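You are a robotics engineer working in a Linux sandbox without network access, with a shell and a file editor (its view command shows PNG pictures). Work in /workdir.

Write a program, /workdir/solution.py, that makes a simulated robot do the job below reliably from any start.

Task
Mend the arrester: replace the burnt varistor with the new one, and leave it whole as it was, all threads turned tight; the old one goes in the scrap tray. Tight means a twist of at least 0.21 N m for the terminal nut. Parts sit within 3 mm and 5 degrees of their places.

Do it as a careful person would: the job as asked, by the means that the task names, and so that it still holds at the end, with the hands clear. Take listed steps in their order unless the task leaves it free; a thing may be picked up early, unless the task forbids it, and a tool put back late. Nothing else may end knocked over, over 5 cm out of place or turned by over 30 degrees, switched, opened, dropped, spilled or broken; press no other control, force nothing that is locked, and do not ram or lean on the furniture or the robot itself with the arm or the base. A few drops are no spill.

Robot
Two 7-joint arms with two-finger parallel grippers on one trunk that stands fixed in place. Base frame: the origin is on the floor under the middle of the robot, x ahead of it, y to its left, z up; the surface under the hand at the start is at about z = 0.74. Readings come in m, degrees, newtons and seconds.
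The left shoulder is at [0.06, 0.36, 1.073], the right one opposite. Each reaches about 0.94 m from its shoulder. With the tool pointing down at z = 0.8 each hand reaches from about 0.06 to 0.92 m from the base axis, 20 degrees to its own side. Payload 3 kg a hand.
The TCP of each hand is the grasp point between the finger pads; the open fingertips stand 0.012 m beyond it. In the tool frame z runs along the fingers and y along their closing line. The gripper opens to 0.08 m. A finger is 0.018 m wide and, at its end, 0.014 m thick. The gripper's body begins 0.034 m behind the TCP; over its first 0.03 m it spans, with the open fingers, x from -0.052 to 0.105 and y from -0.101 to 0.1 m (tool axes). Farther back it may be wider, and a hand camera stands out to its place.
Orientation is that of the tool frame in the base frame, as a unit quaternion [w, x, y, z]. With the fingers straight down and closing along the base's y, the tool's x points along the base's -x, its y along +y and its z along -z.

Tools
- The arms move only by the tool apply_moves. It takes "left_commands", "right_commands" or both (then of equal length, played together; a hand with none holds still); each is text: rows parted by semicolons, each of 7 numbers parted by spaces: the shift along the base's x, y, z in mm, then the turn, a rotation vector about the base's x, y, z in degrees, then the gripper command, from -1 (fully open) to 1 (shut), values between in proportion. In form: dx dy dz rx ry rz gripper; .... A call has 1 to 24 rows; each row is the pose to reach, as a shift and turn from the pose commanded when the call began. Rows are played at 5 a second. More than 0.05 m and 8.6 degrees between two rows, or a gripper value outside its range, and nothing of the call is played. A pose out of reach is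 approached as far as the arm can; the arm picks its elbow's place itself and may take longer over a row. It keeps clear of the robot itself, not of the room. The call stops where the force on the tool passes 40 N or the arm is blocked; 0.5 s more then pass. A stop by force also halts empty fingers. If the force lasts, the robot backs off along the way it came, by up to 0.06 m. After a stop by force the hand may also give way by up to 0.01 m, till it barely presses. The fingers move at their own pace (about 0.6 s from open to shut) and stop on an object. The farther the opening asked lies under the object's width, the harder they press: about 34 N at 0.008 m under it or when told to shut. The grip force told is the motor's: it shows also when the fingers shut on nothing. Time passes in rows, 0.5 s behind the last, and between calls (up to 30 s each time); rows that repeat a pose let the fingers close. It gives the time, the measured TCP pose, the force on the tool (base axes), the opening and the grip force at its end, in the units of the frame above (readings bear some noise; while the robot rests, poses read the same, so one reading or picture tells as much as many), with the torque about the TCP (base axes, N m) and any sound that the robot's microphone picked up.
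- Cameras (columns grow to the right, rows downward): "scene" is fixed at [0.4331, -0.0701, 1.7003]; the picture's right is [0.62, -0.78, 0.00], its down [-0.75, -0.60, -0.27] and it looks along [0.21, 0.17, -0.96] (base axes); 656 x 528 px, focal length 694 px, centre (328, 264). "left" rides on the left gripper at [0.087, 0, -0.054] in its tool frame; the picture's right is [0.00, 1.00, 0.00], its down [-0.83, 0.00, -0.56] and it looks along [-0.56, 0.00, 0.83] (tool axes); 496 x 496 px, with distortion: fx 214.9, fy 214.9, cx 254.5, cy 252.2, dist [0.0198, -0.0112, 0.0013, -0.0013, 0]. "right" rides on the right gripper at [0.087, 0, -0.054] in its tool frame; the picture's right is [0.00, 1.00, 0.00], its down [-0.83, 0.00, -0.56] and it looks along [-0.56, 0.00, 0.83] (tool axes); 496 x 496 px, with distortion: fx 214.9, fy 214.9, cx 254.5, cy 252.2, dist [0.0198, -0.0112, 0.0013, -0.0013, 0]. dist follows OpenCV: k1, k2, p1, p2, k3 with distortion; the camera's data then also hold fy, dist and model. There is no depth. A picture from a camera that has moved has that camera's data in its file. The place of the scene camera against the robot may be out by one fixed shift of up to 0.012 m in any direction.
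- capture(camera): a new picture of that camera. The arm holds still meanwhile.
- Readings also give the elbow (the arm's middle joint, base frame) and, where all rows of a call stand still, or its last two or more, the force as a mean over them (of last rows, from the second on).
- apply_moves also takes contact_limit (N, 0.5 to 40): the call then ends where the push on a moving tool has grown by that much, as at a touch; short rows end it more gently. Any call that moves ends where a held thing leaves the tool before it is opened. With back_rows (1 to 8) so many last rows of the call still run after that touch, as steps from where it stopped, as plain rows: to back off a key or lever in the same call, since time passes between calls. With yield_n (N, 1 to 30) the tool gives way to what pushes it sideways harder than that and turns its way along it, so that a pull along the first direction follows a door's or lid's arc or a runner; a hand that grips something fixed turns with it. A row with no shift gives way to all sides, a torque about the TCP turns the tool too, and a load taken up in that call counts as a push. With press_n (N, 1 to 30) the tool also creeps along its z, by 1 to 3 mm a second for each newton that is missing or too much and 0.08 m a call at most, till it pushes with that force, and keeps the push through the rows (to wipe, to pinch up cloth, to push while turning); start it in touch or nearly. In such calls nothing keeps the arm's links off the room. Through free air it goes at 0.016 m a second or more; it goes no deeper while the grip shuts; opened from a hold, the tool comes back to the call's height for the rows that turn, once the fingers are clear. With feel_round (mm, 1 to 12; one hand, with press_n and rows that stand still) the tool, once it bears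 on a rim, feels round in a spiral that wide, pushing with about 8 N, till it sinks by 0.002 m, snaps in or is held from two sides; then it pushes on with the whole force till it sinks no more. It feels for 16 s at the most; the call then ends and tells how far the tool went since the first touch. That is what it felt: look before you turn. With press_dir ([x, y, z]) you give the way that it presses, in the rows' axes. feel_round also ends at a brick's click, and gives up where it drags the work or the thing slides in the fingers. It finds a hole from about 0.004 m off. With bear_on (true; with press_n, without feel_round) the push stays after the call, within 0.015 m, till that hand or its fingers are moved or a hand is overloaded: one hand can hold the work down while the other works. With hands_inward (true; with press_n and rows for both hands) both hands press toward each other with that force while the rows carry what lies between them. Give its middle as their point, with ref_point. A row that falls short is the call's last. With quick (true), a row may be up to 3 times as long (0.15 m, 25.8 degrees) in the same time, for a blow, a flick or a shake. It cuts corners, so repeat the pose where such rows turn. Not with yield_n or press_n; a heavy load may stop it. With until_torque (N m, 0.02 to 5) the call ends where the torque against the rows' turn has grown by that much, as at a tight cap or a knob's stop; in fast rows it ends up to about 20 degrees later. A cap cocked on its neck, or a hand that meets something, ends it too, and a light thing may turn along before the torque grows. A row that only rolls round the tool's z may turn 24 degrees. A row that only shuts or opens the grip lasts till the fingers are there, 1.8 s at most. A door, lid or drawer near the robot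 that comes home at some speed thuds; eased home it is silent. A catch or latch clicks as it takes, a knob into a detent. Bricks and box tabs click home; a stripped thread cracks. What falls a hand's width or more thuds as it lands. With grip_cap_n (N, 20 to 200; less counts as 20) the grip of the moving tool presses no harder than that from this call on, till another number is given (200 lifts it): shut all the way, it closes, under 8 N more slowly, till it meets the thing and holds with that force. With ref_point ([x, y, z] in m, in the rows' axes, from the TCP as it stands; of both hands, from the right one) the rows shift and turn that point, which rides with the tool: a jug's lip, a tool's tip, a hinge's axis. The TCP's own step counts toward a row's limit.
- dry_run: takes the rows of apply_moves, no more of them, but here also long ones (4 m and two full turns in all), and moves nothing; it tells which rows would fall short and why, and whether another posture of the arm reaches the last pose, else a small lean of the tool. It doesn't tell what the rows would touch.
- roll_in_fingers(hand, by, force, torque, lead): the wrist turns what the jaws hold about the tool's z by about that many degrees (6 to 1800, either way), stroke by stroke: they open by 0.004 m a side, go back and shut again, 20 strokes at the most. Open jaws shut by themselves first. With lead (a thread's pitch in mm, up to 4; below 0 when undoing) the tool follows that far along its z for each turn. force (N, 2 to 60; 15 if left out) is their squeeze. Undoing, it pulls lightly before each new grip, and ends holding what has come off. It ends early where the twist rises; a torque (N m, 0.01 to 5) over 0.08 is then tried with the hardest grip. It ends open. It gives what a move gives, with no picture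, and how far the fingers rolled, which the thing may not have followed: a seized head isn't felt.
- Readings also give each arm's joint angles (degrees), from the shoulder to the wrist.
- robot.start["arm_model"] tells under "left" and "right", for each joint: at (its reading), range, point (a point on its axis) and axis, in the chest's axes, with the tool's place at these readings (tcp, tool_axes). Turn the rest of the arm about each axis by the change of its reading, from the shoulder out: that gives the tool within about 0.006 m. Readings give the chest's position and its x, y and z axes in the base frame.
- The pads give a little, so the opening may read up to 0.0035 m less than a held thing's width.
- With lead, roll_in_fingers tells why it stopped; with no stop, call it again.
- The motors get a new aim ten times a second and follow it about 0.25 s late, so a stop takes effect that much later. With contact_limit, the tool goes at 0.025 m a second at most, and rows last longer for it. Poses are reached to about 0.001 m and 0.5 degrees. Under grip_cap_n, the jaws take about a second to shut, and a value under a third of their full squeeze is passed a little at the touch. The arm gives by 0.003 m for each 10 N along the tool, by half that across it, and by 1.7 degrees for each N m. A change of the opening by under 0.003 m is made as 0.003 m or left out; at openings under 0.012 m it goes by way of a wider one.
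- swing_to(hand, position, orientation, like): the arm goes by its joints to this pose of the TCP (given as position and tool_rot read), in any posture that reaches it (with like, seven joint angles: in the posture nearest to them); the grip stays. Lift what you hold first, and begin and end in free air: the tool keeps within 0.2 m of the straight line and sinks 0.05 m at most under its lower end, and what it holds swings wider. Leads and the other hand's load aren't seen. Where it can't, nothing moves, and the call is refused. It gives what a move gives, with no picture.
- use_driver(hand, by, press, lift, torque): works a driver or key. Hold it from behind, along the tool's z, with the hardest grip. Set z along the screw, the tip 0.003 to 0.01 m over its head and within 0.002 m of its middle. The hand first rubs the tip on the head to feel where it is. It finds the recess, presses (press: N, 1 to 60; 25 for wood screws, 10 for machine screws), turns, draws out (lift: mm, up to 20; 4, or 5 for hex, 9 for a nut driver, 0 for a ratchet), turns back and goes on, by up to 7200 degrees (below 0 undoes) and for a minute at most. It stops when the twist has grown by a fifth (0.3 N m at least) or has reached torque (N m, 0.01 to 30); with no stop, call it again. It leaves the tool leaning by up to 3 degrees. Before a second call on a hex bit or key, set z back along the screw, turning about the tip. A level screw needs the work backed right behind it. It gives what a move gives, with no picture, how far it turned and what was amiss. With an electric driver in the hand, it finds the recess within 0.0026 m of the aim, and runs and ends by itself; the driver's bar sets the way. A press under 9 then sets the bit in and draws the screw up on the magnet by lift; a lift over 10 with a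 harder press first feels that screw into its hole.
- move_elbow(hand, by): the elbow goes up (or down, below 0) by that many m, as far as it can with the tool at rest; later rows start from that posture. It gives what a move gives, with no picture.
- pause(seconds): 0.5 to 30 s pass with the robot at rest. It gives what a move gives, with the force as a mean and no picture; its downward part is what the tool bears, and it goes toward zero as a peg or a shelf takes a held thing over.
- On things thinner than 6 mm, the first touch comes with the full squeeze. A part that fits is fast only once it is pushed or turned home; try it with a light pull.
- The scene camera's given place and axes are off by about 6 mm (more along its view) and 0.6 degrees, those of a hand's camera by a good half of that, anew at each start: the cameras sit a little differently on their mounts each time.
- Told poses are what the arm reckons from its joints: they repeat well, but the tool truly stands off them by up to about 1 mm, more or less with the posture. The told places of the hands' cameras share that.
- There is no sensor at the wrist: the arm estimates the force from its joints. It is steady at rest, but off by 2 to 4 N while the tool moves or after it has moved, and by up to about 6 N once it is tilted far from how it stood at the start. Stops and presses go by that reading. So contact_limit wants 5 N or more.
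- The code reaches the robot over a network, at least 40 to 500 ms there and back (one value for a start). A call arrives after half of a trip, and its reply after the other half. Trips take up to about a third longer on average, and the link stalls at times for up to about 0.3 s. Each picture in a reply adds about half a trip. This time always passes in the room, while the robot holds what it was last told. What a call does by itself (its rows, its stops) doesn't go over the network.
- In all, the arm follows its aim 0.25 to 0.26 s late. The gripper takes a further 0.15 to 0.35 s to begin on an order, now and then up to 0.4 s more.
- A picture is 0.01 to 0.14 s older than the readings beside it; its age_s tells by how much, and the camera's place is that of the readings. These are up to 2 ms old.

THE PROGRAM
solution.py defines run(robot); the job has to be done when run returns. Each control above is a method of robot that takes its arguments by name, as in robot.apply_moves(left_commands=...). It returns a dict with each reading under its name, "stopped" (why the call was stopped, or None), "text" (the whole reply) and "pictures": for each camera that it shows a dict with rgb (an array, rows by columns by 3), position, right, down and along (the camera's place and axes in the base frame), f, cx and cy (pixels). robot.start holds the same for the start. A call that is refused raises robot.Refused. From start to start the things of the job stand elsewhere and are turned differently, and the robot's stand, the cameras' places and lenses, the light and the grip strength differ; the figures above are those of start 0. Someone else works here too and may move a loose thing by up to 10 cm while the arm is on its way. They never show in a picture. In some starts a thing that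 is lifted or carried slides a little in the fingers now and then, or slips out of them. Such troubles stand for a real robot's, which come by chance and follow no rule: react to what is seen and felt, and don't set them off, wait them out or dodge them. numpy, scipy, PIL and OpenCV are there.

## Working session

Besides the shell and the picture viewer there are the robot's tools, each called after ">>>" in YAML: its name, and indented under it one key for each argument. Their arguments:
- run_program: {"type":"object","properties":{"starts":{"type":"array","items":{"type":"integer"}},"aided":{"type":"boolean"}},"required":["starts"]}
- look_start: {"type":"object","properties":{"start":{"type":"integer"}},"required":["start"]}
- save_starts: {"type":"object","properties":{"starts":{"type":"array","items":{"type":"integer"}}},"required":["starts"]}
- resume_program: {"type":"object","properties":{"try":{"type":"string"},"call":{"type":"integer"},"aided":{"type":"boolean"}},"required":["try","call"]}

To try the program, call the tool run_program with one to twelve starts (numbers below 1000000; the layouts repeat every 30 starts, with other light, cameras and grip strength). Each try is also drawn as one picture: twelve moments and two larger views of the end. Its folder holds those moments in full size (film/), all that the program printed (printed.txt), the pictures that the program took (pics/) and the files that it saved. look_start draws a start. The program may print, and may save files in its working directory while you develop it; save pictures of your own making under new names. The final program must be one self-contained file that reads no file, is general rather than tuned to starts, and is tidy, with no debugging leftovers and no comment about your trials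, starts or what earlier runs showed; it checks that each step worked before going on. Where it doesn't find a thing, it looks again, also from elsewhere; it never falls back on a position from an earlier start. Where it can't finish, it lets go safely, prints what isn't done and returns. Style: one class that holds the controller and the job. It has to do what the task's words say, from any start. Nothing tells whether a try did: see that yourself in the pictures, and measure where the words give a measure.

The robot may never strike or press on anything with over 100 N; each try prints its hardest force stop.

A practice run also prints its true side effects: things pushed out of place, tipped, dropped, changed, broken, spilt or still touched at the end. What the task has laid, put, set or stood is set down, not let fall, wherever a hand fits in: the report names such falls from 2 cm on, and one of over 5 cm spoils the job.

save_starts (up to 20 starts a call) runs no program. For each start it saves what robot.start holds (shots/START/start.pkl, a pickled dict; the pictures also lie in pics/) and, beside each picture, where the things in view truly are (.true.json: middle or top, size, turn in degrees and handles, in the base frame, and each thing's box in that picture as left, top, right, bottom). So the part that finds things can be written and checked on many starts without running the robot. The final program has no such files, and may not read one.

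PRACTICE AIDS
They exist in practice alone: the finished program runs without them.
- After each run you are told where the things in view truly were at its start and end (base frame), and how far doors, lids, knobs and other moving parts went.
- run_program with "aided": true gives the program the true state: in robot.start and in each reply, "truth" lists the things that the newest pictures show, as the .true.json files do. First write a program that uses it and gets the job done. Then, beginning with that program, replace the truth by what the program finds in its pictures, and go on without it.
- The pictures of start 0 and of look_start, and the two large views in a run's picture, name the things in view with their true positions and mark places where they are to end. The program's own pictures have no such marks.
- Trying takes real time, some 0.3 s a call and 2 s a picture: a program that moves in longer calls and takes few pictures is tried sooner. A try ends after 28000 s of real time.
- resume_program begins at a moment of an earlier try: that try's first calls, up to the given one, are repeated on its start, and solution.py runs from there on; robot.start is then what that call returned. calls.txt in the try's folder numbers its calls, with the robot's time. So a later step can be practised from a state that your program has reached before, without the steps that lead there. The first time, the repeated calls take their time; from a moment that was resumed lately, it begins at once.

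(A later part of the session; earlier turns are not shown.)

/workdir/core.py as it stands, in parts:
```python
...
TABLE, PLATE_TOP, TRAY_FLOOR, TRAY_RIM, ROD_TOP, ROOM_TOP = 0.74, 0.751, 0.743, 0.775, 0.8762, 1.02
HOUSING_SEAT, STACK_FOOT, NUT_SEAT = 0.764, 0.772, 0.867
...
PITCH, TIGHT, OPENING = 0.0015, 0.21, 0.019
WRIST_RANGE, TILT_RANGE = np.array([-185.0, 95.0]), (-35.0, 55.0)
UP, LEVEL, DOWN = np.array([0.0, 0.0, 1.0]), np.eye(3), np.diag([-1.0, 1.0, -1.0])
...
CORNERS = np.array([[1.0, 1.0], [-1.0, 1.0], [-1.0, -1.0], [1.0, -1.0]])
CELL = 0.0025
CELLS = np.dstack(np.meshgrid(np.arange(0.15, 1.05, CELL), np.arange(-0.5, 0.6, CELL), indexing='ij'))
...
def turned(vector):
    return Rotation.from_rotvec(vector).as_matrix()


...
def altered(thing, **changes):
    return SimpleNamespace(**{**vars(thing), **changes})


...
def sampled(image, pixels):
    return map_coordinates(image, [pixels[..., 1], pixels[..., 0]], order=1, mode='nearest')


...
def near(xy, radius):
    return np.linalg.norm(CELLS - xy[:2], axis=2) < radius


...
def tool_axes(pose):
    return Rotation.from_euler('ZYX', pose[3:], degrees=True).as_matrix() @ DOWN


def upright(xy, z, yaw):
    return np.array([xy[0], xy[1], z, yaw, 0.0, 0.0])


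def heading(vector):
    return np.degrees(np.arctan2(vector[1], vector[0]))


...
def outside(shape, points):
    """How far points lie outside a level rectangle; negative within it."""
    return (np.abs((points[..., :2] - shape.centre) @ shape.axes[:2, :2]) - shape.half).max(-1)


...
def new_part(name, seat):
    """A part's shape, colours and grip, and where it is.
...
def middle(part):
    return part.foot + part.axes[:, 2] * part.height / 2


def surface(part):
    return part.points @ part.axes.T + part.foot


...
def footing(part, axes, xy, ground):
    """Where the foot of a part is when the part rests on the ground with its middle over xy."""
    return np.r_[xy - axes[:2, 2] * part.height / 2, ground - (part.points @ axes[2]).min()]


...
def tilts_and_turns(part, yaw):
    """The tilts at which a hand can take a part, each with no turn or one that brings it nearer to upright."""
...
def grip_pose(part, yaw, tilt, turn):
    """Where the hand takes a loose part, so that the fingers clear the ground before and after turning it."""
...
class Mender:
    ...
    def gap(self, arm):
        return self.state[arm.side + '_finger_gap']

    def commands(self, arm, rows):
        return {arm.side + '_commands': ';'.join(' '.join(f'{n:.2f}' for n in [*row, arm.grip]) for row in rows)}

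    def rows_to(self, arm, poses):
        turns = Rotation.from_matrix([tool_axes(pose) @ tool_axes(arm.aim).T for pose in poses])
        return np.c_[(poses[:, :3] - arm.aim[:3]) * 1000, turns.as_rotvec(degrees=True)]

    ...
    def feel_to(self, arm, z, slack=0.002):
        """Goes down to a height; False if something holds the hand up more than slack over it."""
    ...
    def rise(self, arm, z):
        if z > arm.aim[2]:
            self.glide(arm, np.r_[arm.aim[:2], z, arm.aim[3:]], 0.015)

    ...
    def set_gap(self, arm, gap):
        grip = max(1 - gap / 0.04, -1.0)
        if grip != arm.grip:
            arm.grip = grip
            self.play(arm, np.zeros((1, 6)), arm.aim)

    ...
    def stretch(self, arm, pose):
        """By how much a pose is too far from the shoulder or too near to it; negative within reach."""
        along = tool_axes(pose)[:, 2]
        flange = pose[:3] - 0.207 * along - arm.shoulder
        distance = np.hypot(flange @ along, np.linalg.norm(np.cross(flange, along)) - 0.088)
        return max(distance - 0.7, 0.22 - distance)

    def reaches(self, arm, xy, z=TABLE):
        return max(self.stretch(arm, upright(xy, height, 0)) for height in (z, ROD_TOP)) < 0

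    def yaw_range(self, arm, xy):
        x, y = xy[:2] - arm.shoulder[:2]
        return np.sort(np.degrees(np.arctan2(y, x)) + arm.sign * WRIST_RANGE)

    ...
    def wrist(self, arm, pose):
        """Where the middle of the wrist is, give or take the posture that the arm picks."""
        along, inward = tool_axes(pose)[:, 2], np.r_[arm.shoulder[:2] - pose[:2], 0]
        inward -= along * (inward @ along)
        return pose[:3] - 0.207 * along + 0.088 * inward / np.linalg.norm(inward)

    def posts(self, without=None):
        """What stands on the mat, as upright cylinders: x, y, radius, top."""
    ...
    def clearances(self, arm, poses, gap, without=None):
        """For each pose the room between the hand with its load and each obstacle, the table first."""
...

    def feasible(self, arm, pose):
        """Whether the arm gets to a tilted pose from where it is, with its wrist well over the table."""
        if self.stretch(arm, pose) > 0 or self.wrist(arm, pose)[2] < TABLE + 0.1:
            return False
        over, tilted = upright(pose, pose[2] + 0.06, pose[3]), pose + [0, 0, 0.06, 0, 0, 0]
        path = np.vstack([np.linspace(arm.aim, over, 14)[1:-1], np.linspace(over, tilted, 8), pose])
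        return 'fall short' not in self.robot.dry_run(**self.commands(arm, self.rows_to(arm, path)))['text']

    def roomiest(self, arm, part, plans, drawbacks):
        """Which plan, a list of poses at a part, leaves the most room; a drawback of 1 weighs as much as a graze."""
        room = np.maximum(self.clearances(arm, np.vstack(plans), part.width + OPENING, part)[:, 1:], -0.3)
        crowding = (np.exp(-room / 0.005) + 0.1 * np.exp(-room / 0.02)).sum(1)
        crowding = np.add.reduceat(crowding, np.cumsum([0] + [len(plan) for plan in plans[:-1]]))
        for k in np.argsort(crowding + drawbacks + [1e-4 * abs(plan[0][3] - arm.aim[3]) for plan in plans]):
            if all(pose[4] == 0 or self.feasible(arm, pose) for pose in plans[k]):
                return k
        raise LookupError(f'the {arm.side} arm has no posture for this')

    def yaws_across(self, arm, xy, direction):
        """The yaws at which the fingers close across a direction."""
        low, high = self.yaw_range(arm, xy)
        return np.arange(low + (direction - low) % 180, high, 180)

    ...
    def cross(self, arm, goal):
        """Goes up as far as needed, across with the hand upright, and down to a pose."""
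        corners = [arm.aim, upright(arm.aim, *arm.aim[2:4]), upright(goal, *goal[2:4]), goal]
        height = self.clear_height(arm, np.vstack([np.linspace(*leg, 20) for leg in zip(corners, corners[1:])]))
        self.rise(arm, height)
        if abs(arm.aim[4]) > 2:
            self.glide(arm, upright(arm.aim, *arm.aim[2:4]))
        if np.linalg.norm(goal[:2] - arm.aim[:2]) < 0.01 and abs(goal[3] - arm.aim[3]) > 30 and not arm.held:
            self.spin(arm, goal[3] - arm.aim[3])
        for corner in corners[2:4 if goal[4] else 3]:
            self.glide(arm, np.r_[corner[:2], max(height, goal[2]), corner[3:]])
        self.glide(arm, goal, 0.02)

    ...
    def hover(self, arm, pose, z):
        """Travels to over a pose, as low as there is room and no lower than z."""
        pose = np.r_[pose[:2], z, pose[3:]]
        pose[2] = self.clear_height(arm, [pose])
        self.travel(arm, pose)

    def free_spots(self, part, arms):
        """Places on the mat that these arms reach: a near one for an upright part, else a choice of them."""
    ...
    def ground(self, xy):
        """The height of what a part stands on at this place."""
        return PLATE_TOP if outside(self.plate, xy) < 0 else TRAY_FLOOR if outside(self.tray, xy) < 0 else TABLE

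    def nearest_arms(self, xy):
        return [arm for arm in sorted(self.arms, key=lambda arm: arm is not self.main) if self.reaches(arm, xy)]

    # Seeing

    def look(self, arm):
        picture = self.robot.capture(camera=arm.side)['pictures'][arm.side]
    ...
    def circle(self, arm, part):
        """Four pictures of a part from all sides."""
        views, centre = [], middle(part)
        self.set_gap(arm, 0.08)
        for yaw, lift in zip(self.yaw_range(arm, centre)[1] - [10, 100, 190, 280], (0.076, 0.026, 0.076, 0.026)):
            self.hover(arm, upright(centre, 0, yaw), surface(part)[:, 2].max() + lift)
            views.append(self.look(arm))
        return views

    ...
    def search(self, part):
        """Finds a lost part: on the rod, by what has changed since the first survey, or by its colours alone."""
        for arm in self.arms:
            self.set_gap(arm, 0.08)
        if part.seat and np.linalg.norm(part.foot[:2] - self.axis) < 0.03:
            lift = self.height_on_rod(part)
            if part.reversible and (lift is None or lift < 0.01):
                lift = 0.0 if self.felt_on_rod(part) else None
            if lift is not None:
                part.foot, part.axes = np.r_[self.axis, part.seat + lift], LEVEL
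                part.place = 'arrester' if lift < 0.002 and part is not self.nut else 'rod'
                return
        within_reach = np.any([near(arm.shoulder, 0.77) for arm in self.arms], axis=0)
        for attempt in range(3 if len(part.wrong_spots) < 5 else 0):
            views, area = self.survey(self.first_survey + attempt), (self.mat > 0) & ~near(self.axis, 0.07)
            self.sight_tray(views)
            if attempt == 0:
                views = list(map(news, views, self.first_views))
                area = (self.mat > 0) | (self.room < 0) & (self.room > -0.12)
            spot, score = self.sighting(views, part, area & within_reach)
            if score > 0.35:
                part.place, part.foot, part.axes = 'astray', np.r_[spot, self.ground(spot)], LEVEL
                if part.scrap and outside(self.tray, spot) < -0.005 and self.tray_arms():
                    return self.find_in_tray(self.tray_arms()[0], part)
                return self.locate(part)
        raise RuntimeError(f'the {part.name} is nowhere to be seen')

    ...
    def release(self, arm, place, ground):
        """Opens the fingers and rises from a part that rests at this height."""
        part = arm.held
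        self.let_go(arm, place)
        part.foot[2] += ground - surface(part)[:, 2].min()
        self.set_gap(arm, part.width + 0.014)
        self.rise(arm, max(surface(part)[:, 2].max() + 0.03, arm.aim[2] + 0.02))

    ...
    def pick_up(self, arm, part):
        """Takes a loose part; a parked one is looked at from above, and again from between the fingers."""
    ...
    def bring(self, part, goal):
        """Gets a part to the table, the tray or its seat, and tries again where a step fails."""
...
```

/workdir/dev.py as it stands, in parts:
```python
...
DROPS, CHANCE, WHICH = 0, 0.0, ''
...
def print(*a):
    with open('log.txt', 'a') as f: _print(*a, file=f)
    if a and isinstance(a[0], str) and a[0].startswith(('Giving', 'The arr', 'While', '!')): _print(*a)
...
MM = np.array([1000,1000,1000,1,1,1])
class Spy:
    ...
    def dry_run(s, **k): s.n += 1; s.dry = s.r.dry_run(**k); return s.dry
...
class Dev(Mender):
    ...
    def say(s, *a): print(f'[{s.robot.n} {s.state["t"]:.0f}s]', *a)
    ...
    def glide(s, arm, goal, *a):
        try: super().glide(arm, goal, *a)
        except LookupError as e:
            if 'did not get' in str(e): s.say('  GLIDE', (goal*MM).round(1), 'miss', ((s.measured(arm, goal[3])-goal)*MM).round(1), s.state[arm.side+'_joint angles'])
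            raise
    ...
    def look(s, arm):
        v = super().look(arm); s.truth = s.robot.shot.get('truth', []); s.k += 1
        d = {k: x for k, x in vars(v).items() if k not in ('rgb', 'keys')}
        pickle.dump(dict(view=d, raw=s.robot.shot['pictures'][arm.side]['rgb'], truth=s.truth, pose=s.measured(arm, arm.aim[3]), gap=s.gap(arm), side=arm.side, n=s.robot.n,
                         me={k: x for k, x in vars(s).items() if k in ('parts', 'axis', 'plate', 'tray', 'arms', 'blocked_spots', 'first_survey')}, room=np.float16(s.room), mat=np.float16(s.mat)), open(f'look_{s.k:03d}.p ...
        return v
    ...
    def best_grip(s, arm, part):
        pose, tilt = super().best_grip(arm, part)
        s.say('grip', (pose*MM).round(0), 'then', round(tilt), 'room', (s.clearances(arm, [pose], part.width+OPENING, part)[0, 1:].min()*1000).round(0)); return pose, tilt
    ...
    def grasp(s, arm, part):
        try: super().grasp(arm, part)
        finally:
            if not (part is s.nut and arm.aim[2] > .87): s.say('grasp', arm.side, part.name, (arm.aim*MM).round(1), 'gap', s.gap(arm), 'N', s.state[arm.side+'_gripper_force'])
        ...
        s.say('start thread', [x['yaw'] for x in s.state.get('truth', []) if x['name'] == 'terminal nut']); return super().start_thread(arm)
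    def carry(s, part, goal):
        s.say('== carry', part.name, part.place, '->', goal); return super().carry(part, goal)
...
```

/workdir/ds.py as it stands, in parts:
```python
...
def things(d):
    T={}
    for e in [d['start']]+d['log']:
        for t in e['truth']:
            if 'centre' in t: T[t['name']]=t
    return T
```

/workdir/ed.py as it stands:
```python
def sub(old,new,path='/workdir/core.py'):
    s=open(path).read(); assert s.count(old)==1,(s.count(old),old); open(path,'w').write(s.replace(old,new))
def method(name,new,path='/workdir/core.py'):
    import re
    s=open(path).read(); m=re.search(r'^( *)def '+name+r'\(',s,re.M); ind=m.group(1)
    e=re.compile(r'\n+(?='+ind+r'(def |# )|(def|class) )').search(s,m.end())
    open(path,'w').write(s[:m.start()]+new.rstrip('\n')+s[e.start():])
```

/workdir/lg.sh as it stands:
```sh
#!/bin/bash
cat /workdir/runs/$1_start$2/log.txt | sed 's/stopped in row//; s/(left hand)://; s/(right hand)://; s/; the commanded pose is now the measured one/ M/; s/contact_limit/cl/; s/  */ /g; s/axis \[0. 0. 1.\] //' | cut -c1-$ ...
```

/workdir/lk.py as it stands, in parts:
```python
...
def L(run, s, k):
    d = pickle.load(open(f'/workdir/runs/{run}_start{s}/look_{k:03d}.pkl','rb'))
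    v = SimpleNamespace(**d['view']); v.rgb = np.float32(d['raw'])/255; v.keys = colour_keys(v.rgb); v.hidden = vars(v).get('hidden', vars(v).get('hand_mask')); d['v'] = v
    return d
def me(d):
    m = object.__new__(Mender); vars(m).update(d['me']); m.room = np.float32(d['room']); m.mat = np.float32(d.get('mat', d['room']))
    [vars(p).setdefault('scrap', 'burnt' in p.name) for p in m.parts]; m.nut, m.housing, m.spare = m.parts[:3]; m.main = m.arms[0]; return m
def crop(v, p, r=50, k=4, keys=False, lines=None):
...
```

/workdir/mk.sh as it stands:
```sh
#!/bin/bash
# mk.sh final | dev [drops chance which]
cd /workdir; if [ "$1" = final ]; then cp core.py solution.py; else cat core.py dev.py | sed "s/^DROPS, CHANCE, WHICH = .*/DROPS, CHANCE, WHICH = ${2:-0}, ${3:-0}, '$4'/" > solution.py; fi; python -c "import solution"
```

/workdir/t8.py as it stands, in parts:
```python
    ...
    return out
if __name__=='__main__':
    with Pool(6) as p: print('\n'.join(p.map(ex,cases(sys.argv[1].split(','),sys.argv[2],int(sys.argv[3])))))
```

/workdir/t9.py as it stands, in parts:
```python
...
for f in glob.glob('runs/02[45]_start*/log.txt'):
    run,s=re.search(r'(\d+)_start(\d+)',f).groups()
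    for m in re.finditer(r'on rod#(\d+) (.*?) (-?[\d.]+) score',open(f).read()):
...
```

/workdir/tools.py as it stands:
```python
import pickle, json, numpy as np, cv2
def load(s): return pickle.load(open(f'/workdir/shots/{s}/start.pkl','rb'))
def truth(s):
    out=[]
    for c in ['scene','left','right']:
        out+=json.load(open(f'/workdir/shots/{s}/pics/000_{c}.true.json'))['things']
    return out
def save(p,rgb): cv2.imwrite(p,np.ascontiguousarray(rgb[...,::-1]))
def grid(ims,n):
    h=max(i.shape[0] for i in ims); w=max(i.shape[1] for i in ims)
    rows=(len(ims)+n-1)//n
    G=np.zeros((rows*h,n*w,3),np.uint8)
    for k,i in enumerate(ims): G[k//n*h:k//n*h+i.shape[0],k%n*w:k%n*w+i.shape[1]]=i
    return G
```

```bash
cd /workdir && ./lg.sh 027 32 150 | grep -v "play {'cl': 7} .* gap 0.03" | sed -n '4,75p'
```

```text
[18 22s] == carry nut arrester -> table
[67 126s] rest at [610. 60. 754. -91. 0. 0.] room 44.0
[69 129s] play {} [636.9 -26.5 914.3 7.9 -0.1 -0.4] F [0.5, 0.0, -1.1] gap 0.0 8 the held thing left the tool M
[69 129s] SOUND ['heard: thud']
Trying again: the nut slipped out of the fingers.
[77 141s] sighting#10 nut [ 0.65 -0.03] 0.76 err [ 5. -10. -10.] tilt 180 yaw 0
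[92 156s] examine#14 left nut [646. -22.1 762.4] [('21/-29', 0.56, 25), ('93/141', 0.53, 17)] err [ 0. -1.1 2.4] tilt 180 yaw 0
[92 156s] == carry nut astray -> table
[94 159s] grip [ 648. -23. 769. -209. 20. 0.] then 20 room -22.0
[99 166s] play {'cl': 7} [ 647.7 -22.7 879.6 -209. 20. -0. ] F [0.4, 0.1, -0.2] gap 0.0499 8 touch; line
[100 168s] play {'cl': 7} [ 647.6 -22.7 879.4 -209.1 20.1 0. ] F [-0.1, 0.6, -0.1] gap 0.0499 3 touch; line
Trying again: the fingers met something over the nut.
[110 184s] sighting#17 nut [ 0.65 -0.03] 0.77 err [ 6. -9.7 -10. ] tilt 180 yaw 0
[123 197s] examine#21 left nut [646.3 -21.4 762.6] [('16/172', 0.58, 29), ('84/10', 0.52, 15)] err [ 0.3 -0.4 2.6] tilt 180 yaw 0
[123 197s] == carry nut astray -> table
[126 200s] grip [ 644. -21. 772. -188. 0. 0.] then -16 room -29.0
[128 205s] play {'cl': 7} [ 644.2 -21. 879.1 -188.7 -0.1 0.2] F [0.4, -0.2, 1.3] gap 0.0499 10 touch; line
[129 206s] play {'cl': 7} [ 644.3 -21.2 879.1 -188.8 -0.1 0.2] F [-0.6, -0.6, 0.7] gap 0.0499 3 touch; line
Trying again: the fingers met something over the nut.
[138 221s] sighting#24 nut [ 0.65 -0.03] 0.78 err [ 5.3 -9.3 -10. ] tilt 180 yaw 0
[150 233s] examine#28 left nut [646.5 -21.7 762.5] [('17/-149', 0.57, 28), ('85/11', 0.53, 17)] err [ 0.5 -0.7 2.5] tilt 180 yaw 0
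[150 233s] == carry nut astray -> table
[152 237s] grip [ 645. -22. 770. -149. -20. 0.] then -20 room -25.0
[155 244s] play {'cl': 7} [ 645.7 -23.1 880.6 -149.1 -20.1 -0. ] F [0.2, 0.6, 1.2] gap 0.0499 10 touch; line
[156 245s] play {'cl': 7} [ 646.1 -23. 880.2 -149.5 -20. 0.4] F [-0.2, 1.0, 0.2] gap 0.0499 3 touch; line
Trying again: the fingers met something over the nut.
[166 260s] sighting#31 nut [ 0.65 -0.03] 0.76 err [ 6.8 -10.2 -10. ] tilt 180 yaw 0
[178 272s] examine#35 left nut [645.7 -26.3 768.2] [('99/129', 0.54, 14), ('90/-35', 0.51, 10)] err [-0.3 -5.3 8.2] tilt 180 yaw 0
[178 272s] == carry nut astray -> table
[180 277s] grip [640. -20. 771. -51. -35. 0.] then 55 room -4.0
[185 291s] play {'cl': 7} [640.4 -19.6 838.5 -51. -35. -0.1] F [-0.4, 1.2, 0.0] gap 0.0499 20 touch; line
[186 292s] play {'cl': 7} [640.3 -19.6 838.5 -50.9 -34.9 0. ] F [0.2, 1.1, 1.5] gap 0.0499 3 touch; line
Trying again: the fingers met something over the nut.
[196 307s] sighting#38 nut [ 0.65 -0.03] 0.74 err [ 5.7 -11.8 -10. ] tilt 180 yaw 0
[208 322s] examine#42 left nut [646. -20.3 759.4] [('21/-69', 0.61, 34), ('157/127', 0.52, 26)] err [-0. 0.7 -0.6] tilt 180 yaw 0
[208 322s] == carry nut astray -> table
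[210 326s] grip [647. -22. 766. -69. -35. 0.] then -35 room -4.0
[216 345s] play {'cl': 7} [647.3 -21.4 767.4 -69.3 -35.2 0. ] F [-0.2, 1.2, 0.4] gap 0.0499 21 touch; line
[218 347s] grasp left nut [646.6 -21.8 766.3 -69.4 -35.1 -0. ] gap 0.0313 N 38.9
[221 348s] rest at [ 488. 90. 759. -189. -35. 0.] room 62.0
[243 387s] examine#46 left nut [488.5 90.4 748.1] [('179/87', 0.74, 226), ('1/-131', 0.75, 130)] no truth
[243 387s] == carry nut astray -> table
[245 390s] grip [487. 93. 758. -57. -35. 0.] then 54 room 78.0
[250 401s] grasp left nut [486.7 93.1 758. -57.2 -35. 0.1] gap 0.031 N 38.8
[254 402s] rest at [500. 89. 759. -7. 54. 0.] room 34.0
[257 407s] play {} [487. 92.4 783.2 -55.5 0.1 0.1] F [0.8, 0.0, -0.3] gap 0.0 1 the held thing left the tool M
Trying again: the nut slipped out of the fingers.
[265 419s] sighting#49 nut [0.46 0.15] 0.94 err [0.5 1. 1. ] tilt 0 yaw -169
[277 433s] examine#53 left nut [463.5 152. 749. ] [('90/-161', 0.0, -67), ('87/80', 0.0, -72)] err [ -9.5 -75. 0. ] tilt 0 yaw -169
Trying again: the nut was not where it seemed to be.
[285 452s] sighting#56 nut [0.47 0.23] 0.95 err [0.5 1. 1. ] tilt 0 yaw -169
[299 468s] examine#60 left nut [472.7 226.5 747.9] [('0/-117', 0.86, 173), ('180/145', 0.52, 52)] err [-0.3 -0.5 -1.1] tilt 0 yaw -169
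[299 468s] == carry housing arrester -> table
[305 483s] grasp left housing [ 650.1 -70.5 858. -171.2 -0. 0. ] gap 0.0459 N 39.2
[306 486s] rest at [ 600. 60. 834. -101. 0. 0.] room 67.0
[310 495s] play {'cl': 7} [ 600.1 60.1 834.3 -101.2 0. 0. ] F [0.1, 0.9, -2.3] gap 0.0462 13 touch; line
[313 498s] measure#61 housing True [601. 60.5 791.5] 0/-82 score 0.65 err [-0. 0.5 0.5] tilt 0 yaw -22
[316 502s] == carry varistor arrester -> table
[320 509s] grasp left varistor [ 649.9 -70.4 854. -101.2 0. 0. ] gap 0.0291 N 38.8
[321 510s] play {} [ 649.3 -70.5 910.9 -101.2 0. 0. ] F [0.8, -0.1, -1.2] gap 0.0 4 the held thing left the tool M
Trying again: the varistor slipped out of the fingers.
[324 512s] on rod#63 varistor -2.2 score 0.79 err [-0. -0.4 0. ] tilt 0 yaw -87
[329 523s] felt on rod varistor True
[329 523s] == carry varistor arrester -> table
[333 531s] grasp left varistor [ 650. -70.3 854. -101.2 -0. -0. ] gap 0.0291 N 39.6
[334 532s] play {} [ 650.3 -70.1 911.6 -101.2 0. 0. ] F [0.5, -0.1, -1.3] gap 0.0192 4 the held thing left the tool M
Trying again: the varistor slipped out of the fingers.
[337 535s] on rod#64 varistor -1.0 score 0.86 err [ 1. -0.4 0. ] tilt 0 yaw -97
[342 546s] felt on rod varistor True
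[342 546s] == carry varistor arrester -> table
[346 553s] grasp left varistor [ 650.1 -70.2 854. -101.2 0. 0. ] gap 0.0291 N 38.7
[347 554s] rest at [520. -40. 756. 29. 0. 0.] room 16.0
```

```bash
cd /workdir && cp core.py core_v4a.py && python - <<'E'
from ed import sub, method
sub("needed = 0.125 if 'housing' in (part.name, other.name) else 0.08","needed = 0.15 if 'housing' in (part.name, other.name) else 0.08")
sub("""            things += [(*self.axis, 0.031, STACK_FOOT), (*self.axis, 0.016, stack_top), (*self.axis, 0.006, ROD_TOP)]
""","""            things += [(*self.axis, 0.031, STACK_FOOT), (*self.axis, 0.016, stack_top), (*self.axis, 0.006, ROD_TOP)]
            things += [(*at, 0.006, PLATE_TOP + 0.004) for at in self.axis + CORNERS * 0.044 @ self.plate.axes[:2, :2].T]
""")
sub("""                things.append((*centre, np.linalg.norm(points[:, :2] - centre, axis=1).max(), points[:, 2].max()))
""","""                radius, top = np.linalg.norm(points[:, :2] - centre, axis=1).max(), points[:, 2].max()
                if part is self.housing and part.axes[2, 2] > 0.99:
                    things += [(*centre, radius, top - 0.032), (*centre, part.width / 2, top)]
                else:
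                    things.append((*centre, radius, top))
""")
sub("z - PLATE_TOP - 0.004))","z - PLATE_TOP))")
method('best_grip','''    def best_grip(self, arm, part):
        """The pose for taking a loose part, and the tilt for setting it down, which rights it if it has fallen."""
        top, xy = part.axes[:, 2], middle(part)[:2]
        low, high = self.yaw_range(self.main, self.axis)
        yaws = self.yaws(arm, xy) if abs(top[2]) > 0.9 else self.yaws_across(arm, xy, heading(top))
        ways = [(grip_pose(part, yaw, tilt, turn), turn, 0.7 * (turn == 0) + 0.3 * (tilt != 0) + 0.02 * (tilt > 50))
                for yaw in yaws for tilt, turn in tilts_and_turns(part, yaw)]
        if part.reversible and top[2] > 0.99:
            ways += [(upright(xy, part.foot[2] + SHALLOW_HOLD, yaw), 0.0, 0.85) for yaw in yaws]
        if not ways:
            raise RuntimeError(f'the fingers cannot take the {part.name} as it lies')
        poses, turns, drawbacks = map(np.array, zip(*ways))
        if part is self.housing:
            drawbacks += 0.05 * ((poses[:, 3] - heading(part.axes[:, 0]) - low) % 360 > high - low)
        for failed in self.blocked_grips:
            drawbacks += 2 * np.exp(-np.sum(((poses - failed) / [0.008, 0.008, 0.008, 15, 15, 15]) ** 2, axis=1))
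        k = self.roomiest(arm, part, poses[:, None], drawbacks)
        if turns[k] == 0 and top[2] < 0.99:
            self.blocked_spots.append(xy)
        return poses[k], poses[k, 4] + turns[k]
''')
sub("LOWEST_GRIP = ROD_TOP - 0.0327\n","LOWEST_GRIP, SHALLOW_HOLD = ROD_TOP - 0.0327, 0.0275\n")
sub("        self.blocked_spots = []\n","        self.blocked_spots, self.blocked_grips = [], []\n")
sub("""        if not self.feel_to(arm, z):
            self.rise(arm, arm.aim[2] + 0.04)
""","""        if not self.feel_to(arm, z):
            self.blocked_grips.append(np.r_[arm.aim[:2], z, arm.aim[3:]])
            self.rise(arm, arm.aim[2] + 0.04)
""")
sub("""        self.rise(arm, pose[2] + 0.02)

    def take_off""","""        self.glide(arm, arm.aim - np.r_[0.02 * tool_axes(pose)[:, 2], 0, 0, 0], 0.015)

    def take_off""")
E
sed -i "s/'blocked_spots', 'first_survey'/'blocked_spots', 'blocked_grips', 'first_survey'/" dev.py
sed -i "s/    \[vars(p).setdefault/    vars(m).setdefault('blocked_grips', []); [vars(p).setdefault/" lk.py
cat > t10.py <<'E'
# room of the best grip for a part at random places, with the others parked by free_spots
import sys,glob,re,copy,time
from lk import *
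Mender.feasible=lambda s,arm,pose: s.stretch(arm,pose)<=0 and s.wrist(arm,pose)[2]>=TABLE+.1
def setup(run,s):
    k=int(re.search(r'measure#(\d+) nut',open(f'runs/{run}_start{s}/log.txt').read())[1]); m=me(L(run,s,k)); m.blocked_spots=[]; arm=m.main; arm.held=None
    top=new_part('varistor',.838); m.parts.append(top); m.spare.seat=.816
    for p in m.nut,m.housing,top:
        p.place,p.axes,p.tilt='hand',DOWN,0.; xy=m.free_spots(p,[arm])[0]; p.place,p.axes,p.foot='table',LEVEL,np.r_[xy,TABLE]
    return m,arm,top
def room(m,arm,p):
    pose,t=m.best_grip(arm,p); return m.clearances(arm,[pose],p.width+OPENING,p)[0,1:].min()*1000,pose
if __name__=='__main__':
  for run,s in [re.search(r'(\d+)_start(\d+)',f).groups() for f in sorted(glob.glob('runs/02[57]_start*'))]:
    try: m,arm,top=setup(run,s)
    except Exception as e: print(s,'skip',repr(e)); continue
    ps=[m.spare,m.nut,m.housing,top]
    print(s,[round(room(m,arm,p)[0]) for p in ps],'axis dist',[round(np.linalg.norm(p.foot[:2]-m.axis)*1000) for p in ps],'to housing',[round(np.linalg.norm(p.foot-m.housing.foot)*1000) for p in ps],
      'depth',[round(sampled(m.mat,((p.foot[None,:2]-CELLS[0,0])/CELL)[:,::-1])[0]*1000) for p in ps])
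E
time python t10.py
```

```text
10 [32, 26, 57, 30] axis dist [177, 136, 134, 136] to housing [144, 206, 0, 248] depth [64, 182, 102, 122]
11 [17, 26, 47, 28] axis dist [120, 135, 136, 162] to housing [179, 240, 0, 150] depth [180, 100, 90, 100]
2 [28, 21, 47, 32] axis dist [223, 135, 140, 135] to housing [293, 153, 0, 220] depth [102, 167, 90, 100]
3 [21, 37, 47, 28] axis dist [123, 139, 244, 136] to housing [159, 328, 0, 240] depth [110, 155, 85, 95]
4 [32, 23, 51, 24] axis dist [156, 137, 136, 163] to housing [256, 192, 0, 150] depth [115, 185, 95, 105]
5 [14, 23, 49, 39] axis dist [112, 134, 136, 173] to housing [214, 175, 0, 292] depth [159, 162, 93, 103]
7 [32, 24, 68, 29] axis dist [164, 136, 175, 136] to housing [315, 310, 0, 300] depth [123, 188, 90, 120]
8 [32, 26, 53, 25] axis dist [137, 140, 135, 138] to housing [189, 250, 0, 272] depth [115, 181, 130, 96]
30 [28, 27, 64, 35] axis dist [131, 135, 139, 168] to housing [221, 161, 0, 286] depth [156, 125, 105, 91]
32 [6, 21, 49, 26] axis dist [2, 136, 130, 136] to housing [152, 150, 0, 208] depth [140, 170, 93, 90]
33 [28, 26, 47, 28] axis dist [121, 136, 263, 135] to housing [185, 357, 0, 290] depth [108, 155, 90, 100]
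34 [32, 23, 56, 24] axis dist [159, 136, 136, 163] to housing [259, 192, 0, 150] depth [121, 185, 95, 105]
35 [16, 24, 57, 36] axis dist [114, 134, 136, 172] to housing [217, 175, 0, 292] depth [160, 170, 100, 104]
36 [14, 25, 47, 27] axis dist [83, 136, 175, 142] to housing [159, 284, 0, 241] depth [146, 163, 137, 118]
37 [35, 24, 63, 29] axis dist [156, 136, 161, 136] to housing [297, 297, 0, 286] depth [115, 185, 91, 115]
38 [27, 22, 47, 28] axis dist [138, 136, 135, 135] to housing [187, 235, 0, 264] depth [115, 182, 132, 119]
40 [40, 24, 60, 28] axis dist [184, 135, 135, 135] to housing [150, 206, 0, 248] depth [63, 188, 107, 120]
41 [16, 26, 47, 27] axis dist [123, 137, 135, 163] to housing [180, 240, 0, 150] depth [180, 98, 93, 102]
44 [30, 26, 70, 28] axis dist [119, 136, 183, 136] to housing [243, 311, 0, 275] depth [126, 148, 89, 110]
50 [15, 26, 47, 23] axis dist [111, 136, 132, 136] to housing [200, 175, 0, 227] depth [110, 173, 93, 98]
real	0m5.259s
user	0m4.719s
sys	0m0.263s
```

```bash
cd /workdir && cat > t11.py <<'E'
from t10 import *
def free(m,p):
    pts=surface(p)[::5]; posts=m.posts(p); z=pts[:,2]
    a=np.maximum(cdist(posts[:,:2],pts[:,:2])-posts[:,2:3],z-posts[:,3:]).min()
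    o=outside(m.plate,pts); t=outside(m.tray,pts)
    return a>-.002 and (o.min()>0 or outside(m.plate,middle(p))<0) and t.min()>0
def chart(run,s,name,housing_on,att):
    m,arm,top=setup(run,s); p=dict(nut=m.nut,var=top,housing=m.housing)[name]
    if housing_on: m.housing.place,m.housing.foot='arrester',np.r_[m.axis,HOUSING_SEAT]; top.place='lost'
    im=np.zeros((*m.mat.shape,3),np.uint8); im[m.mat>0]=(30,40,80); rng=np.random.default_rng(0); R=[]
    for i in range(0,m.mat.shape[0],5):
        for j in range(0,m.mat.shape[1],5):
            xy=CELLS[i,j]
            if m.mat[i,j]<.012 or np.linalg.norm(xy-m.axis)>.24: continue
            p.axes={'up':LEVEL,'down':DOWN,'side':turned(UP*rng.uniform(0,6.3))@turned([0,np.pi/2,0])}[att]; p.foot=footing(p,p.axes,xy,m.ground(xy)); p.place='astray'
            if not free(m,p): continue
            arms=m.nearest_arms(xy)
            try: r,pose=room(m,arms[0],p)
            except Exception: r=-99
            R.append(r); im[i-2:i+3,j-2:j+3]=(255,0,255) if r==-99 else (255,0,0) if r<-4 else (255,160,0) if r<1 else (0,110,200) if pose[4] and att=='up' else (0,170,0)
    R=np.array(R); print(s,name,att,len(R),'<1:',(R<1).mean().round(3),'<-4:',(R<-4).mean().round(3),flush=True)
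    c=((m.axis-CELLS[0,0])/CELL).astype(int); im=np.pad(im,((100,100),(100,100),(0,0)))[c[0]:c[0]+200,c[1]:c[1]+200]
    return cv2.resize(im[::-1,::-1],None,fx=2,fy=2,interpolation=0)
if __name__=='__main__':
    save('v/a.png',grid([chart('027','36',*a) for a in [('nut',1,'up'),('nut',1,'down'),('nut',1,'side'),('var',0,'up'),('var',0,'side'),('housing',0,'side')]],3))
E
time python t11.py
```

```text
36 nut up 692 <1: 0.108 <-4: 0.036
36 nut down 682 <1: 0.109 <-4: 0.031
36 nut side 718 <1: 0.287 <-4: 0.184
36 var up 646 <1: 0.093 <-4: 0.011
36 var side 644 <1: 0.398 <-4: 0.261
36 housing side 433 <1: 0.162 <-4: 0.09
real	1m46.871s
user	1m44.658s
sys	0m0.121s
```

View /workdir/v/a.png

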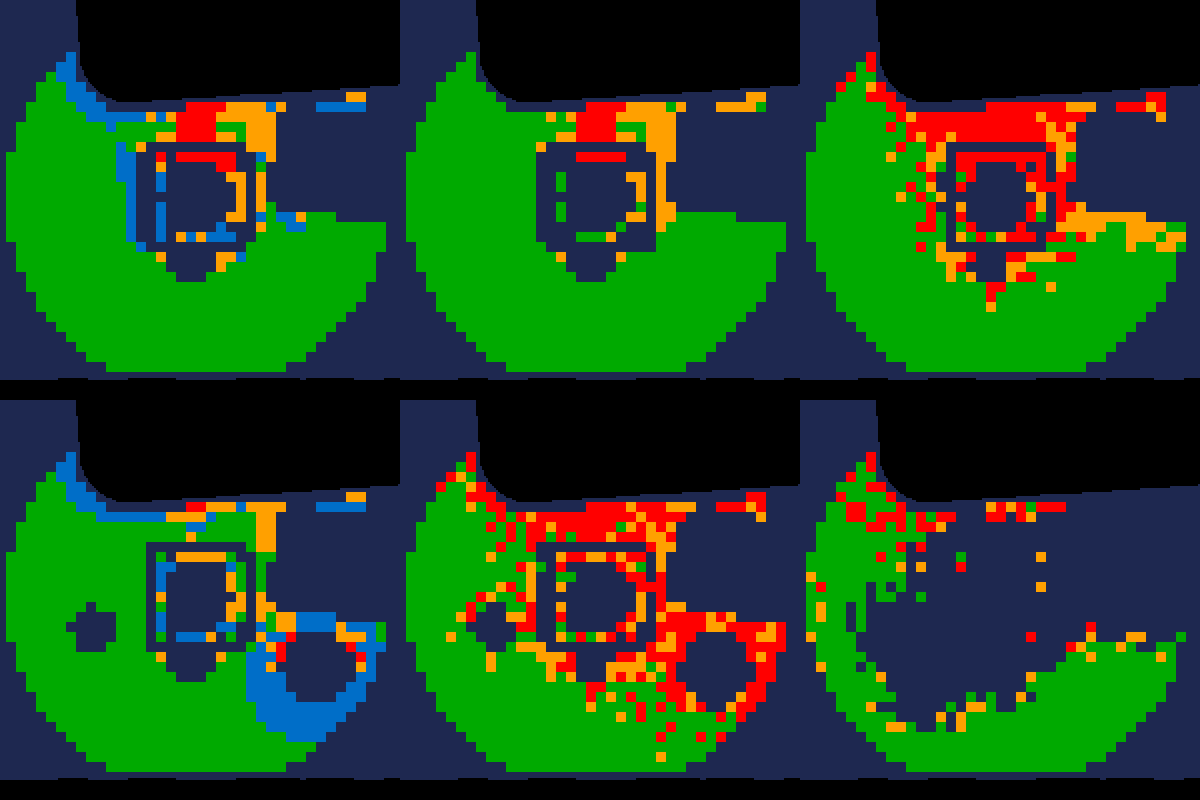

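```bash
cd /workdir && python - <<'E'
from ed import sub, method
sub('''def attitudes(part):''','''def span(part, axes):
    """The fingers' gap on a part with these axes in the tool's frame: they hold it by its side or by its faces."""
    return part.height if abs(axes[1, 2]) > 0.7 else part.width


def attitudes(part):''')
sub("self.gap(arm) < part.width - 0.006):","self.gap(arm) < span(part, part.axes) - 0.006):")
method('grasp','''    def grasp(self, arm, part):
        axes = tool_axes(arm.aim)
        self.set_gap(arm, 0.0)
        if abs(self.gap(arm) - span(part, axes.T @ part.axes) + 0.001) > 0.003:
            self.set_gap(arm, part.width + OPENING)
            part.place = 'lost'
            raise LookupError(f'the fingers did not get hold of the {part.name}')
        arm.held, part.place = part, 'hand'
        part.foot, part.axes = (part.foot - arm.aim[:3]) @ axes, axes.T @ part.axes
''')
method('best_grip','''    def grips(self, arm, part):
        """The ways to take a loose part, each as a pose, a turn that brings it nearer to upright and a drawback."""
        top, xy = part.axes[:, 2], middle(part)[:2]
        yaws = self.yaws(arm, xy) if abs(top[2]) > 0.9 else self.yaws_across(arm, xy, heading(top))
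        ways = [(grip_pose(part, yaw, tilt, turn), turn, 0.7 * (turn == 0) + 0.3 * (tilt != 0) + 0.02 * (tilt > 50))
                for yaw in yaws for tilt, turn in tilts_and_turns(part, yaw)]
        if part.reversible and top[2] > 0.99:
            ways += [(upright(xy, part.foot[2] + SHALLOW_HOLD, yaw), 0.0, 0.85) for yaw in yaws]
        if part is not self.housing and abs(top[2]) < 0.3:
            ways += [(grip_pose(altered(part, hold=part.height / 2), yaw, tilt, 0.0), 0.0, 0.75 + 0.3 * (tilt != 0))
                     for yaw in self.yaws_across(arm, xy, heading(top) + 90) for tilt in TILTS]
        if not ways:
            raise RuntimeError(f'the fingers cannot take the {part.name} as it lies')
        return map(np.array, zip(*ways))

    def best_grip(self, arm, part):
        """The pose for taking a loose part, and the tilt for setting it down, which rights it if it has fallen."""
        poses, turns, drawbacks = self.grips(arm, part)
        if part is self.housing:
            low, high = self.yaw_range(self.main, self.axis)
            drawbacks += 0.05 * ((poses[:, 3] - heading(part.axes[:, 0]) - low) % 360 > high - low)
        for blocked in self.blocked_grips:
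            drawbacks += 2 * np.exp(-np.sum(((poses - blocked) / np.repeat([0.008, 15], 3)) ** 2, axis=1))
        k = self.roomiest(arm, part, poses[:, None], drawbacks)
        if turns[k] == 0 and part.axes[2, 2] < 0.99:
            self.blocked_spots.append(middle(part)[:2])
        return poses[k], poses[k, 4] + turns[k]
''')
sub("WRIST_RANGE, TILT_RANGE = np.array([-185.0, 95.0]), (-35.0, 55.0)","WRIST_RANGE, TILTS = np.array([-185.0, 95.0]), (0.0, -20.0, 20.0, -35.0, 55.0)")
sub("    top, (least, most) = part.axes[:, 2], TILT_RANGE\n","    top = part.axes[:, 2]\n")
sub("""    tilts = [tilt for tilt in (0.0, -20.0, 20.0, least, most) if part.hold < 0.03 or abs(lean + tilt) < 100]
    return [(tilt, turn) for tilt in tilts for turn in turns if least <= tilt + turn <= most]""","""    tilts = [tilt for tilt in TILTS if part.hold < 0.03 or abs(lean + tilt) < 100]
    return [(tilt, turn) for tilt in tilts for turn in turns if min(TILTS) <= tilt + turn <= max(TILTS)]""")
sub("""                grips = [[grip_pose(laid, later, tilt, turn)] for later in self.yaws_across(arm, xy, yaw)
""","""                lengthwise = yaw if abs(laid.axes[2, 2]) > 0.9 else heading(laid.axes[:, 2])
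                grips = [[grip_pose(laid, later, tilt, turn)] for later in self.yaws_across(arm, xy, lengthwise)
""")
E
grep -n "TILT_RANGE" *.py | head; cat > t12.py <<'E'
from t11 import *
save('v/a.png',grid([chart('027',*a) for a in [('36','nut',1,'side'),('36','var',0,'side'),('35','var',0,'side')]],3))
E
python t12.py
```

```text
core_v2.py:23:WRIST_RANGE, TILT_RANGE = np.array([-185.0, 95.0]), (-35.0, 55.0)
core_v2.py:524:        top, (least, most), ways = part.axes[:, 2], TILT_RANGE, []
core_v3.py:24:WRIST_RANGE, TILT_RANGE = np.array([-185.0, 95.0]), (-35.0, 55.0)
core_v3.py:360:    top, (least, most) = part.axes[:, 2], TILT_RANGE
core_v4a.py:24:WRIST_RANGE, TILT_RANGE = np.array([-185.0, 95.0]), (-35.0, 55.0)
core_v4a.py:360:    top, (least, most) = part.axes[:, 2], TILT_RANGE
solution.py:24:WRIST_RANGE, TILT_RANGE = np.array([-185.0, 95.0]), (-35.0, 55.0)
solution.py:360:    top, (least, most) = part.axes[:, 2], TILT_RANGE
36 nut side 718 <1: 0.217 <-4: 0.11
36 var side 644 <1: 0.275 <-4: 0.12
35 var side 812 <1: 0.397 <-4: 0.314
```

View /workdir/v/a.png

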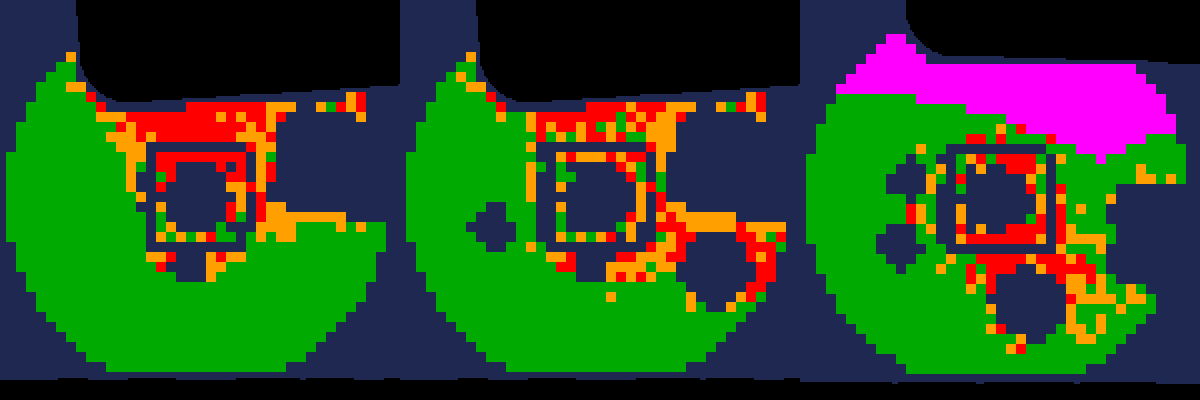

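```bash
cd /workdir; python - <<'E'
from tools import *
out=[]
for s in range(30):
    T=truth(s); g=lambda n:[t['centre'] for t in T if t['name']==n and 'centre' in t]
    a=np.array(g('terminal nut')[0][:2]); v=[np.array(c[:2]) for c in g('varistor') if c[2]<.76][0]; t=np.array(g('scrap tray')[0][:2])
    d=lambda p:(round(float(np.linalg.norm(p-[.06,.36])),3),round(float(np.linalg.norm(p-[.06,-.36])),3))
    out.append((min(d(v)),s,'axis',d(a)[0],'spare',d(v),'tray',d(t),'spare-axis',round(float(np.linalg.norm(v-a)),3)))
for o in sorted(out)[::-1][:8]: print(*o[1:])
print(sorted(o[-1] for o in out)[:6], sorted(o[3] for o in out)[-4:])
E
grep -h -o "measure#[0-9]* .* True .*" runs/027_start30/log.txt | head -0; ./lg.sh 027 30 130 | grep -B3 -A3 "has moved"; ./lg.sh 027 37 130 | grep -B3 -A3 "has moved"
```

```text
[123 201s] == carry new varistor table -> arrester
[124 202s] grip [ 677. 209. 756. -119. 0. 0.] then 0 room 28.0
[128 210s] measure#15 new varistor True [671.2 275.6 751. ] 0/0 score 0.62 err [0.2 0.6 0. ] tilt 0 yaw 163
Trying again: the new varistor has moved.
[128 210s] == carry new varistor table -> arrester
[128 210s] grip [671. 276. 756. -79. 0. 0.] then 0 room 28.0
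[130 212s] measure#16 new varistor True [671. 275.8 751. ] 0/0 score 0.78 err [-0. 0.8 0. ] tilt 0 yaw 163
[139 232s] == carry varistor table -> arrester
[140 234s] grip [ 551. -149. 756. -16. 0. 0.] then 0 room 20.0
[144 239s] measure#17 varistor True [ 557.5 -230.1 751. ] 0/112 score 0.89 err [0.5 9.9 0. ] tilt 0 yaw -47
Trying again: the varistor has moved.
[144 239s] == carry varistor table -> arrester
[144 239s] grip [ 557. -230. 756. -36. 0. 0.] then 0 room 26.0
[146 240s] measure#18 varistor True [ 558.7 -239.8 751. ] 0/112 score 0.98 err [1.7 0.2 0. ] tilt 0 yaw -47Traceback (most recent call last):
  File "<stdin>", line 5, in <module>
IndexError: list index out of range
```

```bash
cd /workdir && python - <<'E'
from tools import *
out=[]
for s in range(30):
    T=truth(s); g=lambda n:[t['centre'] for t in T if t['name']==n and 'centre' in t]
    try: a=np.array((g('terminal nut')+g('arrester housing'))[0][:2]); v=[np.array(c[:2]) for c in g('varistor') if c[2]<.76][0]; t=np.array(g('scrap tray')[0][:2])
    except IndexError: print('hidden',s); continue
    d=lambda p:(round(float(np.linalg.norm(p-[.06,.36])),3),round(float(np.linalg.norm(p-[.06,-.36])),3))
    out.append((min(d(v)),s,'axis',d(a)[0],'spare',d(v),'tray',d(t),'spare-axis',round(float(np.linalg.norm(v-a)),3)))
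for o in sorted(out)[::-1][:7]: print(*o[1:])
print(sorted(o[-1] for o in out)[:6], sorted(o[3] for o in out)[-4:])
E
```

```text
hidden 1
hidden 13
9 axis 0.744 spare (0.751, 0.857) tray (0.851, 0.653) spare-axis 0.155
20 axis 0.653 spare (0.748, 0.726) tray (0.67, 0.562) spare-axis 0.115
5 axis 0.68 spare (0.676, 0.896) tray (0.742, 0.651) spare-axis 0.113
2 axis 0.73 spare (0.671, 0.815) tray (0.76, 0.506) spare-axis 0.224
21 axis 0.665 spare (0.661, 0.948) tray (0.65, 0.658) spare-axis 0.141
24 axis 0.633 spare (0.656, 0.867) tray (0.689, 0.617) spare-axis 0.107
28 axis 0.587 spare (0.638, 0.832) tray (0.628, 0.535) spare-axis 0.103
[0.08, 0.097, 0.103, 0.103, 0.107, 0.112] [0.699, 0.72, 0.73, 0.744]
```

```bash
cd /workdir && python - <<'E'
from ed import sub, method
sub("WRIST_RANGE, TILTS =","UPRIGHT_REACH, TILTED_REACH = 0.777, 0.86\nWRIST_RANGE, TILTS =")
sub('''    def yaw_range(self, arm, xy):''','''    def drawn_in(self, arm, pose):
        """The upright pose at the same place, drawn toward the shoulder if that is too far out."""
        out = pose[:2] - arm.shoulder[:2]
        return upright(arm.shoulder[:2] + out * min(UPRIGHT_REACH / np.linalg.norm(out), 1), *pose[2:4])

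    def yaw_range(self, arm, xy):''')
sub("""        corners = [arm.aim, upright(arm.aim, *arm.aim[2:4]), upright(goal, *goal[2:4]), goal]
""","""        corners = [arm.aim, self.drawn_in(arm, arm.aim), self.drawn_in(arm, goal), goal]
""")
sub("""            self.glide(arm, upright(arm.aim, *arm.aim[2:4]))
""","""            self.glide(arm, self.drawn_in(arm, arm.aim))
""")
method('feasible','''    def feasible(self, arm, pose):
        """Whether the arm gets to a pose from where it is, with its wrist well over the table."""
        if self.stretch(arm, pose) > 0 or self.wrist(arm, pose)[2] < TABLE + 0.1:
            return False
        if pose[4] == 0:
            return True
        tilted = pose + [0, 0, 0.06, 0, 0, 0]
        over = self.drawn_in(arm, tilted)
        path = np.vstack([np.linspace(arm.aim, over, 14)[1:-1], np.linspace(over, tilted, 8), pose])
        return 'fall short' not in self.robot.dry_run(**self.commands(arm, self.rows_to(arm, path)))['text']
''')
sub("if all(pose[4] == 0 or self.feasible(arm, pose) for pose in plans[k]):","if all(self.feasible(arm, pose) for pose in plans[k]):")
method('nearest_arms','''    def nearest_arms(self, xy):
        """The arms that reach a place with the hand upright, or else those that may with a tilted one."""
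        arms = sorted(self.arms, key=lambda arm: arm is not self.main)
        return ([arm for arm in arms if self.reaches(arm, xy)]
                or [arm for arm in arms if np.linalg.norm(xy[:2] - arm.shoulder[:2]) < TILTED_REACH])
''')
sub("            self.hover(arm, upright(centre, 0, yaw), surface(part)[:, 2].max() + lift)","            self.hover(arm, self.drawn_in(arm, upright(centre, 0, yaw)), surface(part)[:, 2].max() + lift)")
sub("near(arm.shoulder, 0.77) for arm","near(arm.shoulder, TILTED_REACH) for arm")
sub("""            things += [(*at, 0.006, PLATE_TOP + 0.004) for at in self.axis + CORNERS * 0.044 @ self.plate.axes[:2, :2].T]
""","""            things += [(*self.axis + self.plate.axes[:2, :2] @ at, 0.006, PLATE_TOP + 0.004) for at in CORNERS * 0.044]
""")
# practice hook: lay the new varistor somewhere awkward before it is fitted
sub("    def carry(s, part, goal):","""    def bring(s, part, goal):
        if WHICH.startswith('lay') and goal == 'arrester' and part.reversible and s.drops < DROPS:
            s.drops += 1
            try: s.lay(part)
            except LookupError as e: s.say('LAY failed', e)
        return super().bring(part, goal)
    def lay(s, part):
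        arm = s.main; rng = s.rng; xy = middle(part)[:2]; far = np.linalg.norm(s.axis-arm.shoulder[:2]) > .69 and rng.random() < .7
        lying = rng.random() < (.4 if far else 1)
        y0 = s.yaws(arm, xy); t0, t1 = (-35., 55.) if lying else (-35., -35.)
        keep = s.grips; s.grips = lambda arm, part: (np.array([grip_pose(part, y, t0, t0-t1) for y in y0]), np.full(len(y0), t1-t0), np.zeros(len(y0)))
        try: s.pick_up(arm, part)
        finally: del s.grips
        for _ in range(6000):
            xy = s.axis + rng.uniform(-.2, .2, 2); yaw = rng.choice(s.yaws(arm, xy)); axes = tool_axes([0, 0, 0, yaw, t1, 0])
            pose = np.r_[xy - axes[:2] @ middle(part), TABLE - (surface(part) @ axes[2]).min(), yaw, t1, 0]
            d = np.linalg.norm(xy-arm.shoulder[:2]); posts = s.posts()
            gap = min(outside(s.plate, xy), outside(s.tray, xy), (np.linalg.norm(posts[:, :2]-xy, axis=1)-posts[:, 2]).min())
            if not (.79 < d < .85 and gap > .02 and not s.reaches(s.arms[1], xy) if far else .017 < gap < .026): continue
            if s.clearances(arm, [pose], part.width+.014)[0, 1:].min() > .002 and s.feasible(arm, pose): break
        else: raise LookupError('no place')
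        s.say('LAY', part.name, 'far' if far else 'tight', 'lying' if lying else 'upright', (pose*MM).round(0))
        s.hover(arm, pose, pose[2]+.019); s.feel_to(arm, pose[2]-.006, .008); s.release(arm, 'lost', TABLE)
    def carry(s, part, goal):""",'/workdir/dev.py')
E
awk 'length > 120 {print FILENAME": "FNR": "length}' core.py; sed -i 's/^Mender.feasible=.*/Mender.feasible=lambda s,arm,pose: s.stretch(arm,pose)<=0 and s.wrist(arm,pose)[2]>=TABLE+.1/' t10.py; cat > t12.py <<'E'
from t11 import *
save('v/a.png',grid([chart('027',*a) for a in [('35','var',0,'up'),('35','var',0,'side')]],3))
E
python t12.py; ./mk.sh dev 2 0 lay
```

```text
35 var up 808 <1: 0.064 <-4: 0.02
35 var side 812 <1: 0.249 <-4: 0.142
```

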